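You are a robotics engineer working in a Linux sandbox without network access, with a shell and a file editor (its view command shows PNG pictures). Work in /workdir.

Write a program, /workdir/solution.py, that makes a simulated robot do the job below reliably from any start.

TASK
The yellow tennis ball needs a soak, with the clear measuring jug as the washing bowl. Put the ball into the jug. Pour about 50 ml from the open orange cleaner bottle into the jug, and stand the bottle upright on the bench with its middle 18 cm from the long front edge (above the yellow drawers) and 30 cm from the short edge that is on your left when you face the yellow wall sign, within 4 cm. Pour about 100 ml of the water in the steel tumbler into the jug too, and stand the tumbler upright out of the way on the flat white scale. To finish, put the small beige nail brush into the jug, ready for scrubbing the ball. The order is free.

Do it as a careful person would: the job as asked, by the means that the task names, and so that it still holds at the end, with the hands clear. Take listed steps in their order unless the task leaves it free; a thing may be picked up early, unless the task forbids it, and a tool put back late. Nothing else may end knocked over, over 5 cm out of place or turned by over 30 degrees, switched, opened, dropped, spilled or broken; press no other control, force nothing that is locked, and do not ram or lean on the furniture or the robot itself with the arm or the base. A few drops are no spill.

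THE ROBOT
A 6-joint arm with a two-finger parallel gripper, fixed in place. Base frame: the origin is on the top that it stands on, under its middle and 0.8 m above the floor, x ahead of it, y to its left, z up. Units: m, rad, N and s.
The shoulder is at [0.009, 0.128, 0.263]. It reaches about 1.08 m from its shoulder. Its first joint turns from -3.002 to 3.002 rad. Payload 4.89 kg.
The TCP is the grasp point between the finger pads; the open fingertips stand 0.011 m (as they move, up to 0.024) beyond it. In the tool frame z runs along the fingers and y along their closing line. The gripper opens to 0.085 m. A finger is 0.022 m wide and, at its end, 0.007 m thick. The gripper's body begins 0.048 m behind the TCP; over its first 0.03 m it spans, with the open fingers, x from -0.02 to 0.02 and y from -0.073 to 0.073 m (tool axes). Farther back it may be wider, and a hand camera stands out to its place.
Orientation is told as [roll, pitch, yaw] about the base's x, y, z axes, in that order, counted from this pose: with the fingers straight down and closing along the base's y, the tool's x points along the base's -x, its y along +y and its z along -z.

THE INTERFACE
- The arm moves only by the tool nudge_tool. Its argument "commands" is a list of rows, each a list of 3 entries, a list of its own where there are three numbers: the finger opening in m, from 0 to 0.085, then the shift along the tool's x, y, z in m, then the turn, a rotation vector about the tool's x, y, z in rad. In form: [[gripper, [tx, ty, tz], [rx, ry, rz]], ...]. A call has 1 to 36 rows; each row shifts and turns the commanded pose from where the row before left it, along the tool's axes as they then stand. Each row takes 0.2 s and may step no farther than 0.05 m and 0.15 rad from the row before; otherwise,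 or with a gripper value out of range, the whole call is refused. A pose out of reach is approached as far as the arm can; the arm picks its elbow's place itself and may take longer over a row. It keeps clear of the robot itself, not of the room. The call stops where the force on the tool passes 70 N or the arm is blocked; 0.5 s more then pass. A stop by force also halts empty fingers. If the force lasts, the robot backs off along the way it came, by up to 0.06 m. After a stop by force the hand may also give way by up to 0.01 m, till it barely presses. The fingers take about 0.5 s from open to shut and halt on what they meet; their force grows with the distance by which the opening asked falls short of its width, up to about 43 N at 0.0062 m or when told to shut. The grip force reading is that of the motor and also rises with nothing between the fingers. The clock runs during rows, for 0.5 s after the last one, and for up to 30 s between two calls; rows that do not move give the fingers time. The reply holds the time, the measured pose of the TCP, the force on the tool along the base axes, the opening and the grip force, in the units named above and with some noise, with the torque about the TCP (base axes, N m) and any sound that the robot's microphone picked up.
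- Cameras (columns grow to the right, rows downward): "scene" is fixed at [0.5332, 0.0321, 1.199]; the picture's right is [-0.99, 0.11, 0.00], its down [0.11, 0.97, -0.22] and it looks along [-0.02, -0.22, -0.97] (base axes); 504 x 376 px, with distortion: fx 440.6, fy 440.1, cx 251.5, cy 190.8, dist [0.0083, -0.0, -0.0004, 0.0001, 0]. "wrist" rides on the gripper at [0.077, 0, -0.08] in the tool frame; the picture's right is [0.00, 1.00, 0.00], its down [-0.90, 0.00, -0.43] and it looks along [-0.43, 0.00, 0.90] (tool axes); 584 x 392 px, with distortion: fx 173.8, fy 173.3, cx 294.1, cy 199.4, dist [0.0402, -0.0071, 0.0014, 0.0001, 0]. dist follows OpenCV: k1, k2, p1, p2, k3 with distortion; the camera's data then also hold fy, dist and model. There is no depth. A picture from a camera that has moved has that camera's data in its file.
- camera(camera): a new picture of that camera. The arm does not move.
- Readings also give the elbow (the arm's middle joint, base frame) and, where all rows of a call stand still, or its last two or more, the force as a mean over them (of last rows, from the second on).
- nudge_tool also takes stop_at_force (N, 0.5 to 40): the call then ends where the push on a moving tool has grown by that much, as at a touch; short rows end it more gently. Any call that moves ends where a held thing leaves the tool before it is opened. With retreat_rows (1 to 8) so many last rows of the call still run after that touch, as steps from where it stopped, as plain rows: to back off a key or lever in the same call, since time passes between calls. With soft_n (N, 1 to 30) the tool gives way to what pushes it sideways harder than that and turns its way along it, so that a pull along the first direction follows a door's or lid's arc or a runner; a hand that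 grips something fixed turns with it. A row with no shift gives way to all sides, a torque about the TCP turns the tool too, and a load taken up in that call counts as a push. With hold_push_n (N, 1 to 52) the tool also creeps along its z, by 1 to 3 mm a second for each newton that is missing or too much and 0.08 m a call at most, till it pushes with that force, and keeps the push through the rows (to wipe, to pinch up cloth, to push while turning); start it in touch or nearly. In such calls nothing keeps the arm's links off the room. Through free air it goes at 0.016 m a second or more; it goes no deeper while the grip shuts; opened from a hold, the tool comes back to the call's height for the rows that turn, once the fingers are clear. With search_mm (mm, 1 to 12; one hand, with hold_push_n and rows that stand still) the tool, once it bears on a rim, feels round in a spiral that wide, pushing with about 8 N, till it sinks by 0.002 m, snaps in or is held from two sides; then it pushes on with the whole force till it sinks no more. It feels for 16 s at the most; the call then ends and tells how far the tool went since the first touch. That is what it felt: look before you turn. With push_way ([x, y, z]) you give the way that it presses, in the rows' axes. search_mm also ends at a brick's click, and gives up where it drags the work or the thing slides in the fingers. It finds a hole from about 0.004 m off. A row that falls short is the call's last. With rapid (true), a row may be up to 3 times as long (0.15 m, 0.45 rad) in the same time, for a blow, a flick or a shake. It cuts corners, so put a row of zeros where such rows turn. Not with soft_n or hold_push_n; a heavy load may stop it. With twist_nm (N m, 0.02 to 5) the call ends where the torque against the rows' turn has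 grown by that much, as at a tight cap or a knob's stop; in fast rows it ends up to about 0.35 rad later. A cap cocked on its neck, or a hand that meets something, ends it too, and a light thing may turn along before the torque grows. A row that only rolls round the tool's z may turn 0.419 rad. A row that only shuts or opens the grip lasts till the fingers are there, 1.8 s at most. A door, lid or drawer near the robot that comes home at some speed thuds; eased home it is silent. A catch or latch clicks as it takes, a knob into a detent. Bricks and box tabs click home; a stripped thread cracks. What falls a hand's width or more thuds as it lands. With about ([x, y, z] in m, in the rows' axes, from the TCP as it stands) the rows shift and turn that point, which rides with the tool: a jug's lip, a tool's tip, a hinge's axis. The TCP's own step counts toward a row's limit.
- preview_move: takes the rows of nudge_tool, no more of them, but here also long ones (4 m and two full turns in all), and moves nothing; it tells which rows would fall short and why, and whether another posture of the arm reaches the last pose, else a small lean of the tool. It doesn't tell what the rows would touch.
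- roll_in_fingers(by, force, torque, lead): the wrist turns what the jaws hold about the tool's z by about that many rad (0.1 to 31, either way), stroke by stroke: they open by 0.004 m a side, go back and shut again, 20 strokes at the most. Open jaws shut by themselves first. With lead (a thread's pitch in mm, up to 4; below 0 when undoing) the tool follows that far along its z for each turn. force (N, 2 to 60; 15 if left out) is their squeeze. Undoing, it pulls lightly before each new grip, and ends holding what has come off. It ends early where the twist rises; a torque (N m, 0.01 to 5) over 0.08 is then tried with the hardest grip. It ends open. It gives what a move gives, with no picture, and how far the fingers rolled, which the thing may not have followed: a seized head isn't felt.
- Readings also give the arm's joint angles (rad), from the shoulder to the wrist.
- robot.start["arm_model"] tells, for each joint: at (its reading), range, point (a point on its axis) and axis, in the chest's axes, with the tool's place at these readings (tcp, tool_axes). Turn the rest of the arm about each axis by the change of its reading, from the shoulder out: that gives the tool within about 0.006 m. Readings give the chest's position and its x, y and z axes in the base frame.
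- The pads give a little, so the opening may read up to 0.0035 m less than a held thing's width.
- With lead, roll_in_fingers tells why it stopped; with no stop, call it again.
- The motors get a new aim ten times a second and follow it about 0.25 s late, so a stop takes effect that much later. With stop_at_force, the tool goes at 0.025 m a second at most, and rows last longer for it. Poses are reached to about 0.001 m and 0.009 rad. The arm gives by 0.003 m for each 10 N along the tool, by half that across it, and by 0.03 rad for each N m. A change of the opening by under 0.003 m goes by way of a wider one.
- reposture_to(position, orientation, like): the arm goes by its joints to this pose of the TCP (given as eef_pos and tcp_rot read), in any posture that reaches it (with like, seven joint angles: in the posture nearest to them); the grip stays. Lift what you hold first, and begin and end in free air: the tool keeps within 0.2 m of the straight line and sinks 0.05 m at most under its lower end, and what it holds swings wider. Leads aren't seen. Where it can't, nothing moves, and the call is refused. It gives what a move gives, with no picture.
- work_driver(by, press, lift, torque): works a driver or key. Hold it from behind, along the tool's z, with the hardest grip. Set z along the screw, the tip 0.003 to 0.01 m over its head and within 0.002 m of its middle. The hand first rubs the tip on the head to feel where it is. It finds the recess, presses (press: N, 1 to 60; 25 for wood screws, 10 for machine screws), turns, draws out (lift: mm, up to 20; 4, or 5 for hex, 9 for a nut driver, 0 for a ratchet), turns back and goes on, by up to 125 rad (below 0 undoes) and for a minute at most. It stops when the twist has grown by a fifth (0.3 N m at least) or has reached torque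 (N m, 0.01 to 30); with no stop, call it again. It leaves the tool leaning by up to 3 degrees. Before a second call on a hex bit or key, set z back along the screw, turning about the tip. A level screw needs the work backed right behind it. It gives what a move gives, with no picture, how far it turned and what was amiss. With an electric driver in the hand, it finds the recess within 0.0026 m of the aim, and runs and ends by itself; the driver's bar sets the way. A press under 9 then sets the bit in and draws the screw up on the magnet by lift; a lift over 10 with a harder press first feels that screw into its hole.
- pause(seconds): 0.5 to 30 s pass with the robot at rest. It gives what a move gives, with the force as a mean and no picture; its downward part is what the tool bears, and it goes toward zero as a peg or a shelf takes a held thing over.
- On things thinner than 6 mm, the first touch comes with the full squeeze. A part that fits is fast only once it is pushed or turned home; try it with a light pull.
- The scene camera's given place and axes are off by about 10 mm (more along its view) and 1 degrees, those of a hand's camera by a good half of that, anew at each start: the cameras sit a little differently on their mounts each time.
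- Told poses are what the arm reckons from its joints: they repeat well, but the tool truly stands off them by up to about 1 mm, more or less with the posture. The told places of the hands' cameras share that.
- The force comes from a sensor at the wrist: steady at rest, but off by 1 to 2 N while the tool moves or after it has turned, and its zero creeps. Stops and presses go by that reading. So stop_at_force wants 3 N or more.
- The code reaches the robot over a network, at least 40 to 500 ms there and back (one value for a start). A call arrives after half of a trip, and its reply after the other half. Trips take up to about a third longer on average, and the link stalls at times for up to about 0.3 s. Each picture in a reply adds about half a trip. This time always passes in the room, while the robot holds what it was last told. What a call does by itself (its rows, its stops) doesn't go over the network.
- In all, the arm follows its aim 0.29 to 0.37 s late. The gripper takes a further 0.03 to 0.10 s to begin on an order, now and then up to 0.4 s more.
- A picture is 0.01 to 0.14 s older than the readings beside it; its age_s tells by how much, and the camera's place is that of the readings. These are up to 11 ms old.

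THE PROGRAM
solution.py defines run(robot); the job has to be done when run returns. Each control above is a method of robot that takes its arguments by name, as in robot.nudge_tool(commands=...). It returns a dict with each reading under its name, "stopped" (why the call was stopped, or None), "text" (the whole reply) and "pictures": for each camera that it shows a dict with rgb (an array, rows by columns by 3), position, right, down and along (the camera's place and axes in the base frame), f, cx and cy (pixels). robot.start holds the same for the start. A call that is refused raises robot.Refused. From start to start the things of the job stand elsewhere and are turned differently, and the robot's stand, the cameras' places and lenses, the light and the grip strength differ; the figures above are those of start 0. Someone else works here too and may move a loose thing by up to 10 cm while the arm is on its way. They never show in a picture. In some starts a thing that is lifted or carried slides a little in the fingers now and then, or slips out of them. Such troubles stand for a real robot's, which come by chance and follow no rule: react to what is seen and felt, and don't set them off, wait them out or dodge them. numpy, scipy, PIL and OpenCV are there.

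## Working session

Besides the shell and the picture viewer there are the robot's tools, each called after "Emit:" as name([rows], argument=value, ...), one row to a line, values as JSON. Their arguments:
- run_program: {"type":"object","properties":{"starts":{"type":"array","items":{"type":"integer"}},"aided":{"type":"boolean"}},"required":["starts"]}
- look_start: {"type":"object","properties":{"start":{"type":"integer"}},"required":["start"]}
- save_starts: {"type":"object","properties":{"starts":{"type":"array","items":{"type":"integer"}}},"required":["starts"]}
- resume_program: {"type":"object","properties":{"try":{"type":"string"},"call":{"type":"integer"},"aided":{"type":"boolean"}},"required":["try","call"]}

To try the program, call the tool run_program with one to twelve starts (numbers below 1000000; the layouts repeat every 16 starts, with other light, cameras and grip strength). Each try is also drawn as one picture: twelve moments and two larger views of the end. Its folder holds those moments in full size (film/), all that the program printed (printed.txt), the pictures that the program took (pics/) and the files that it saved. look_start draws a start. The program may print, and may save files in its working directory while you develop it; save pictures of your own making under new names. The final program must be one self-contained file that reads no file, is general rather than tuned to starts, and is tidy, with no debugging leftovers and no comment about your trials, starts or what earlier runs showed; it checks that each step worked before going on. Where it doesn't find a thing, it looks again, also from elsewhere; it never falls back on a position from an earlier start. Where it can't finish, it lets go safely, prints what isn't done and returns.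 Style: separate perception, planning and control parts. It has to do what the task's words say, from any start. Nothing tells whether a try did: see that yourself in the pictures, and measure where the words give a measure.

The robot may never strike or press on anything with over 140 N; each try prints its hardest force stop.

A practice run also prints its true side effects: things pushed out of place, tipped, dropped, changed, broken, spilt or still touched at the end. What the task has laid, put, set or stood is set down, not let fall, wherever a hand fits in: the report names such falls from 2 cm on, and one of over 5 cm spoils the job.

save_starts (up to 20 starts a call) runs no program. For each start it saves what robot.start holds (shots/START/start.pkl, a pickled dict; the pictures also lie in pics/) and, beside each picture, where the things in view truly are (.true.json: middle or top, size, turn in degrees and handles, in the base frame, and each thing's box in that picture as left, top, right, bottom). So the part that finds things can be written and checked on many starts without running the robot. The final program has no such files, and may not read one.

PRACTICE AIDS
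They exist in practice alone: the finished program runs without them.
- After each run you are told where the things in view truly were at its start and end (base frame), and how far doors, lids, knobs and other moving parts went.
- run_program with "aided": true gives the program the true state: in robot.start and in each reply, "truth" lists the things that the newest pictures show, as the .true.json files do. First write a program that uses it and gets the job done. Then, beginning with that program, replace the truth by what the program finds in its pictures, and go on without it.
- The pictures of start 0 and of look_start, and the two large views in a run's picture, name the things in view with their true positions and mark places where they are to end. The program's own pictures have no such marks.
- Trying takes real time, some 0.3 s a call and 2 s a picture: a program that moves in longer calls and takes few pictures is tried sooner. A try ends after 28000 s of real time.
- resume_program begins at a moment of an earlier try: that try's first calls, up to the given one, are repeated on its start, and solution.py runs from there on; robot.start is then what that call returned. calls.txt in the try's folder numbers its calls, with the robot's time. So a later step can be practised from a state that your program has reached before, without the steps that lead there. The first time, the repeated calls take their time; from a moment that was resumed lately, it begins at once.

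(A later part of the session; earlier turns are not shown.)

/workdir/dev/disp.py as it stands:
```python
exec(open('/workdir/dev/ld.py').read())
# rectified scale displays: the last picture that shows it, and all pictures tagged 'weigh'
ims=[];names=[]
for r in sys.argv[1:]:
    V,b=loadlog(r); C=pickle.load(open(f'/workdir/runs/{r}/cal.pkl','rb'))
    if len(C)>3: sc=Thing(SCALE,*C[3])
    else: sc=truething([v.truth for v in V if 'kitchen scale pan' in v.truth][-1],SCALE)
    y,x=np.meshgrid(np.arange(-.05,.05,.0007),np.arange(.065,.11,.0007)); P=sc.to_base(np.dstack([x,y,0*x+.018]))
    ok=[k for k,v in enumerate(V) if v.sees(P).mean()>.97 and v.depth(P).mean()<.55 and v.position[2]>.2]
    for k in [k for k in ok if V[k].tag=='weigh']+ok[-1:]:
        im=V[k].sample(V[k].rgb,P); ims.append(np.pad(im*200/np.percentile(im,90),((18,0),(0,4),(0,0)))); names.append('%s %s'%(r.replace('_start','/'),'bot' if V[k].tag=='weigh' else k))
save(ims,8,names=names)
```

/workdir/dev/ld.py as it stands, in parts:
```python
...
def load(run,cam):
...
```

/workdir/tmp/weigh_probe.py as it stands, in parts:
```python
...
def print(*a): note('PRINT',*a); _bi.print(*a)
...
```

View /workdir/tmp/a.png

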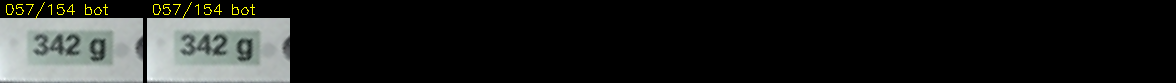

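```bash
cd /workdir && cmp solution.py tmp/final_055.py && echo final-in-place; python3 - <<'EOF'
import pickle,numpy as np
c,out=pickle.load(open('/workdir/tmp/se_055_start151.pkl','rb'))
for x in out[0]:
    if x['tilt']>75: print(x['n'],'lean %.1f tilt %.1f up %.1f z %.0f'%(x['lean'],x['tilt'],x['up'],x['z']),x['a'] and round(x['a']),'LOST' if x['lost'] else '')
EOF
cat dev/ms.py
```

```text
final-in-place
61 lean -18.7 tilt 75.7 up 57.0 z 149 None 
64 lean -25.2 tilt 82.2 up 57.0 z 149 380 
66 lean -25.8 tilt 82.8 up 57.0 z 149 380 
68 lean -26.6 tilt 83.6 up 57.0 z 149 382 
71 lean -28.3 tilt 85.2 up 57.0 z 149 386 
73 lean -28.9 tilt 85.8 up 56.9 z 149 385 
75 lean -28.9 tilt 85.8 up 56.9 z 149 387 
79 lean -37.1 tilt 94.2 up 57.0 z 149 None 
81 lean -37.1 tilt 94.1 up 57.0 z 149 None 
84 lean -37.1 tilt 94.2 up 57.0 z 149 None 
86 lean -37.1 tilt 94.2 up 57.0 z 149 None 
89 lean -37.1 tilt 94.1 up 57.0 z 149 None 
92 lean -37.1 tilt 94.1 up 57.0 z 149 None 
95 lean -21.1 tilt 77.9 up 56.8 z 149 None 
98 lean -26.3 tilt 83.1 up 56.8 z 149 361 
100 lean -26.8 tilt 83.6 up 56.8 z 149 360 
102 lean -28.0 tilt 84.8 up 56.8 z 149 364 
104 lean -29.5 tilt 86.2 up 56.8 z 149 367 
106 lean -29.9 tilt 86.7 up 56.8 z 149 369 
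109 lean -30.0 tilt 86.8 up 56.8 z 149 368 
112 lean -37.6 tilt 94.4 up 56.9 z 149 None 
114 lean -37.6 tilt 94.4 up 56.8 z 149 None 
117 lean -37.6 tilt 94.4 up 56.8 z 149 None 
119 lean -37.6 tilt 94.4 up 56.9 z 149 None 
122 lean -37.6 tilt 94.4 up 56.8 z 149 None 
124 lean -37.6 tilt 94.3 up 56.7 z 149 None 
128 lean -21.1 tilt 78.9 up 57.8 z 150 None 
130 lean -29.1 tilt 86.9 up 57.7 z 150 279 
132 lean -30.3 tilt 88.0 up 57.8 z 149 271 
134 lean -31.4 tilt 89.2 up 57.8 z 150 None 
137 lean -32.1 tilt 90.0 up 57.9 z 150 None 
139 lean -33.8 tilt 91.4 up 57.6 z 149 None 
141 lean -31.7 tilt 89.1 up 57.4 z 150 None 
144 lean -39.7 tilt 97.8 up 58.1 z 149 None 
147 lean -39.7 tilt 97.8 up 58.1 z 149 None 
149 lean -39.7 tilt 97.8 up 58.1 z 149 None 
151 lean -39.7 tilt 97.6 up 57.9 z 149 None 
154 lean -39.7 tilt 97.7 up 58.0 z 149 None 
156 lean -39.7 tilt 97.7 up 58.0 z 149 None 
160 lean -24.3 tilt 82.0 up 57.7 z 149 306 
162 lean -29.1 tilt 86.7 up 57.6 z 150 277 
164 lean -30.5 tilt 88.0 up 57.5 z 149 277 
166 lean -31.2 tilt 88.6 up 57.4 z 149 275 
168 lean -32.3 tilt 90.0 up 57.7 z 149 None 
170 lean -33.6 tilt 90.7 up 57.2 z 149 None 
172 lean -32.0 tilt 89.0 up 57.1 z 149 None 
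176 lean -39.7 tilt 96.6 up 56.9 z 149 None 
178 lean -39.7 tilt 96.6 up 56.9 z 149 None 
180 lean -39.7 tilt 96.8 up 57.1 z 149 None 
182 lean -39.7 tilt 96.9 up 57.3 z 149 None 
185 lean -39.7 tilt 97.0 up 57.3 z 149 None 
187 lean -39.7 tilt 96.7 up 57.0 z 149 None 
190 lean -24.3 tilt 80.8 up 56.5 z 149 None 
193 lean -29.4 tilt 85.9 up 56.5 z 149 297 
195 lean -30.0 tilt 86.6 up 56.5 z 149 296 
197 lean -31.8 tilt 88.2 up 56.3 z 149 295 
199 lean -32.1 tilt 88.5 up 56.4 z 149 294 
201 lean -33.5 tilt 89.3 up 55.8 z 149 None 
"""contact sheet of a plain run's wrist pictures: ms.py RUN first last [cols scale]"""
import sys,glob,os,json,numpy as np,cv2
from PIL import Image
r=sys.argv[1]; sel=sys.argv[2]
fs=sorted(glob.glob(f'/workdir/runs/{r}/pics/*_wrist.png'))
num=lambda f:int(os.path.basename(f).split('_')[0])
if '-' in sel: a,b=map(int,sel.split('-')); fs=[f for f in fs if a<=num(f)<=b]
else: fs=[f for f in fs if num(f) in map(int,sel.split(','))]
cols=int(sys.argv[3]); sc=float(sys.argv[4]); gain=float(os.environ.get('G',1)); crop=eval(os.environ.get('C','None')); ims=[]
for f in fs:
    im=np.clip(np.array(Image.open(f).convert('RGB'))*gain,0,255).astype(np.uint8)
    if crop: im=im[crop[1]:crop[3],crop[0]:crop[2]]
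    im=cv2.resize(im,None,fx=sc,fy=sc,interpolation=cv2.INTER_AREA if sc<1 else cv2.INTER_CUBIC); cv2.putText(im,str(num(f)),(4,14),0,0.5,(255,255,0)); ims.append(im)
h,w=ims[0].shape[:2]; W=np.zeros((h*((len(ims)+cols-1)//cols),w*cols,3),np.uint8)
for k,i in enumerate(ims): W[(k//cols)*h:(k//cols+1)*h,(k%cols)*w:(k%cols+1)*w]=i
Image.fromarray(W).save(os.environ.get('O','/workdir/tmp/a.png'))
```

```bash
cd /workdir && O=/workdir/tmp/b.png python3 dev/ms.py 055_start151 98,109,124,128,130,139,144,156,162,187,195,201 4 0.55; cp tmp/weigh_probe.py solution.py
```

```text
(no output)
```

Emit:
resume_program(try="055_start151", call=190)

```text
start 151: the program ran to its end; ended at 521 s after 57 calls; force stops 0; side effects: none; picture: runs/058_start151/film.png
truly, at the start (base frame, m): tennis ball middle [0.618, 0.057, 0.033], turned 105.0 degrees; measuring jug middle [0.776, -0.036, 0.073], turned -76.0 degrees; cleaner bottle middle [0.584, -0.083, 0.124], turned -177.0 degrees; cleaning bench top top [0.58, -0.24, 0.0], turned 90.0 degrees; steel tumbler middle [0.33, -0.041, 0.053], turned -42.0 degrees; kitchen scale pan top [0.4, -0.518, 0.018], turned -180.0 degrees; nail brush middle [0.474, -0.046, 0.017], turned 125.0 degrees; spray bottle trigger middle [0.72, -0.483, 0.225], turned to -0.0 degrees (shut 0.0, open 20.0); short five kilo dumbbell middle [0.52, -0.26, 0.073], turned -180.0 degrees; kitchen scale tare button middle [0.345, -0.414, 0.019], slid to -0.0 (shut 0.0, open 0.002); kitchen scale middle [0.4, -0.5, 0.009], turned -180.0 degrees; short two and a half kilo dumbbell middle [0.28, -0.26, 0.059], turned -180.0 degrees; surface spray bottle middle [0.72, -0.52, 0.135], turned -90.0 degrees
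truly, at the end (base frame, m): tennis ball middle [0.618, 0.057, 0.033], turned 105.0 degrees; measuring jug middle [0.776, -0.036, 0.073], turned -76.0 degrees; cleaner bottle middle [0.402, -0.515, 0.142], turned -44.0 degrees; cleaning bench top top [0.58, -0.24, 0.0], turned 90.0 degrees; steel tumbler middle [0.33, -0.041, 0.053], turned -42.0 degrees; nail brush middle [0.474, -0.046, 0.017], turned 125.0 degrees; kitchen scale tare button middle [0.345, -0.414, 0.019], slid to -0.0 (shut 0.0, open 0.002); kitchen scale middle [0.4, -0.5, 0.009], turned -180.0 degrees; short five kilo dumbbell middle [0.52, -0.26, 0.073], turned -180.0 degrees; short two and a half kilo dumbbell middle [0.28, -0.26, 0.059], turned -180.0 degrees; surface spray bottle middle [0.72, -0.52, 0.135], turned -90.0 degrees; dial middle [0.08, -0.53, 0.048], turned to 0.0 degrees (shut 0.0, open 355.0); sponge middle [0.75, -0.38, 0.016]; bench wipes pack lid middle [0.029, -0.245, 0.055], turned to -0.0 degrees (shut 0.0, open 150.0)
truly, parts that move: spray bottle trigger turns from 0 (shut) to 20 (open) degrees: -0 at the start, -0 to -0 on the way, -0 at the end; kitchen scale tare button slides from 0 (shut) to 2 (open) mm: -0 at the start, -0 to -0 on the way, -0 at the end; bench wipes pack lid turns from 0 (shut) to 150 (open) degrees: -0 at the start, -0 to -0 on the way, -0 at the end; dial turns from 0 (shut) to 355 (open) degrees: 0 at the start, 0 to 0 on the way, 0 at the end
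None
None
```

```bash
cd /workdir && cp tmp/final_055.py solution.py && cmp solution.py runs/055_start151/solution.py && echo restored; python3 dev/disp.py 058_start151
```

```text
restored
```

View /workdir/tmp/a.png

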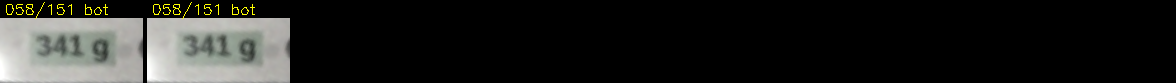

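View /workdir/tmp/b.png

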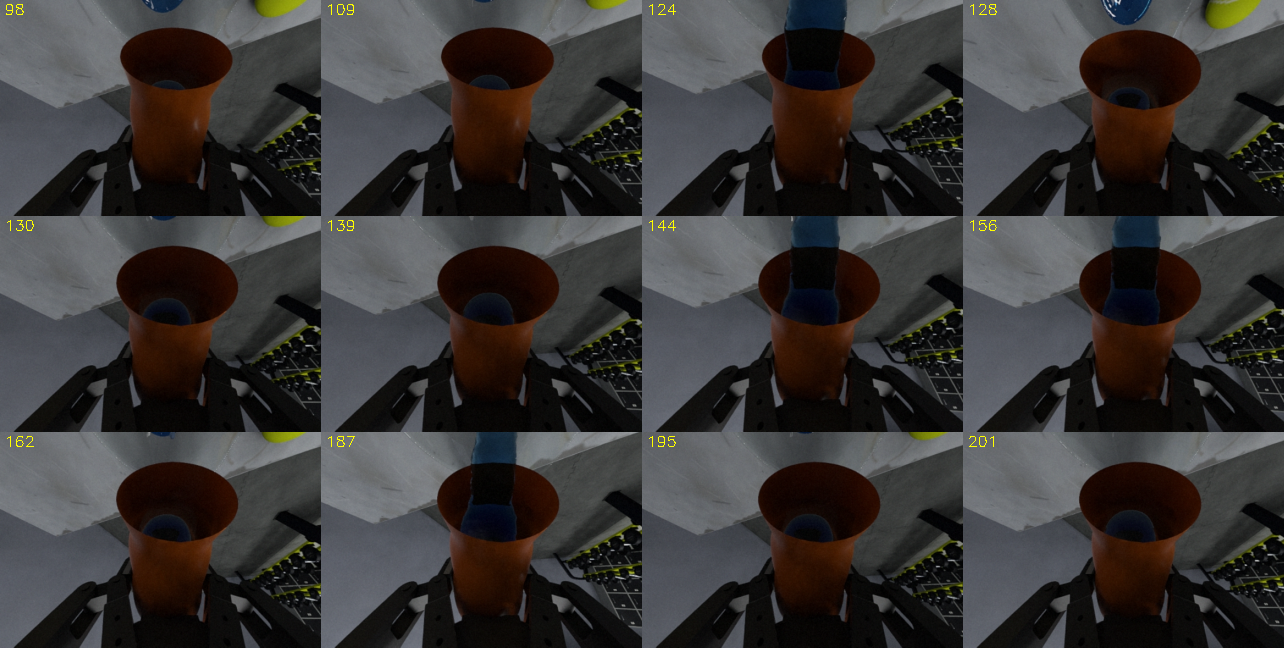

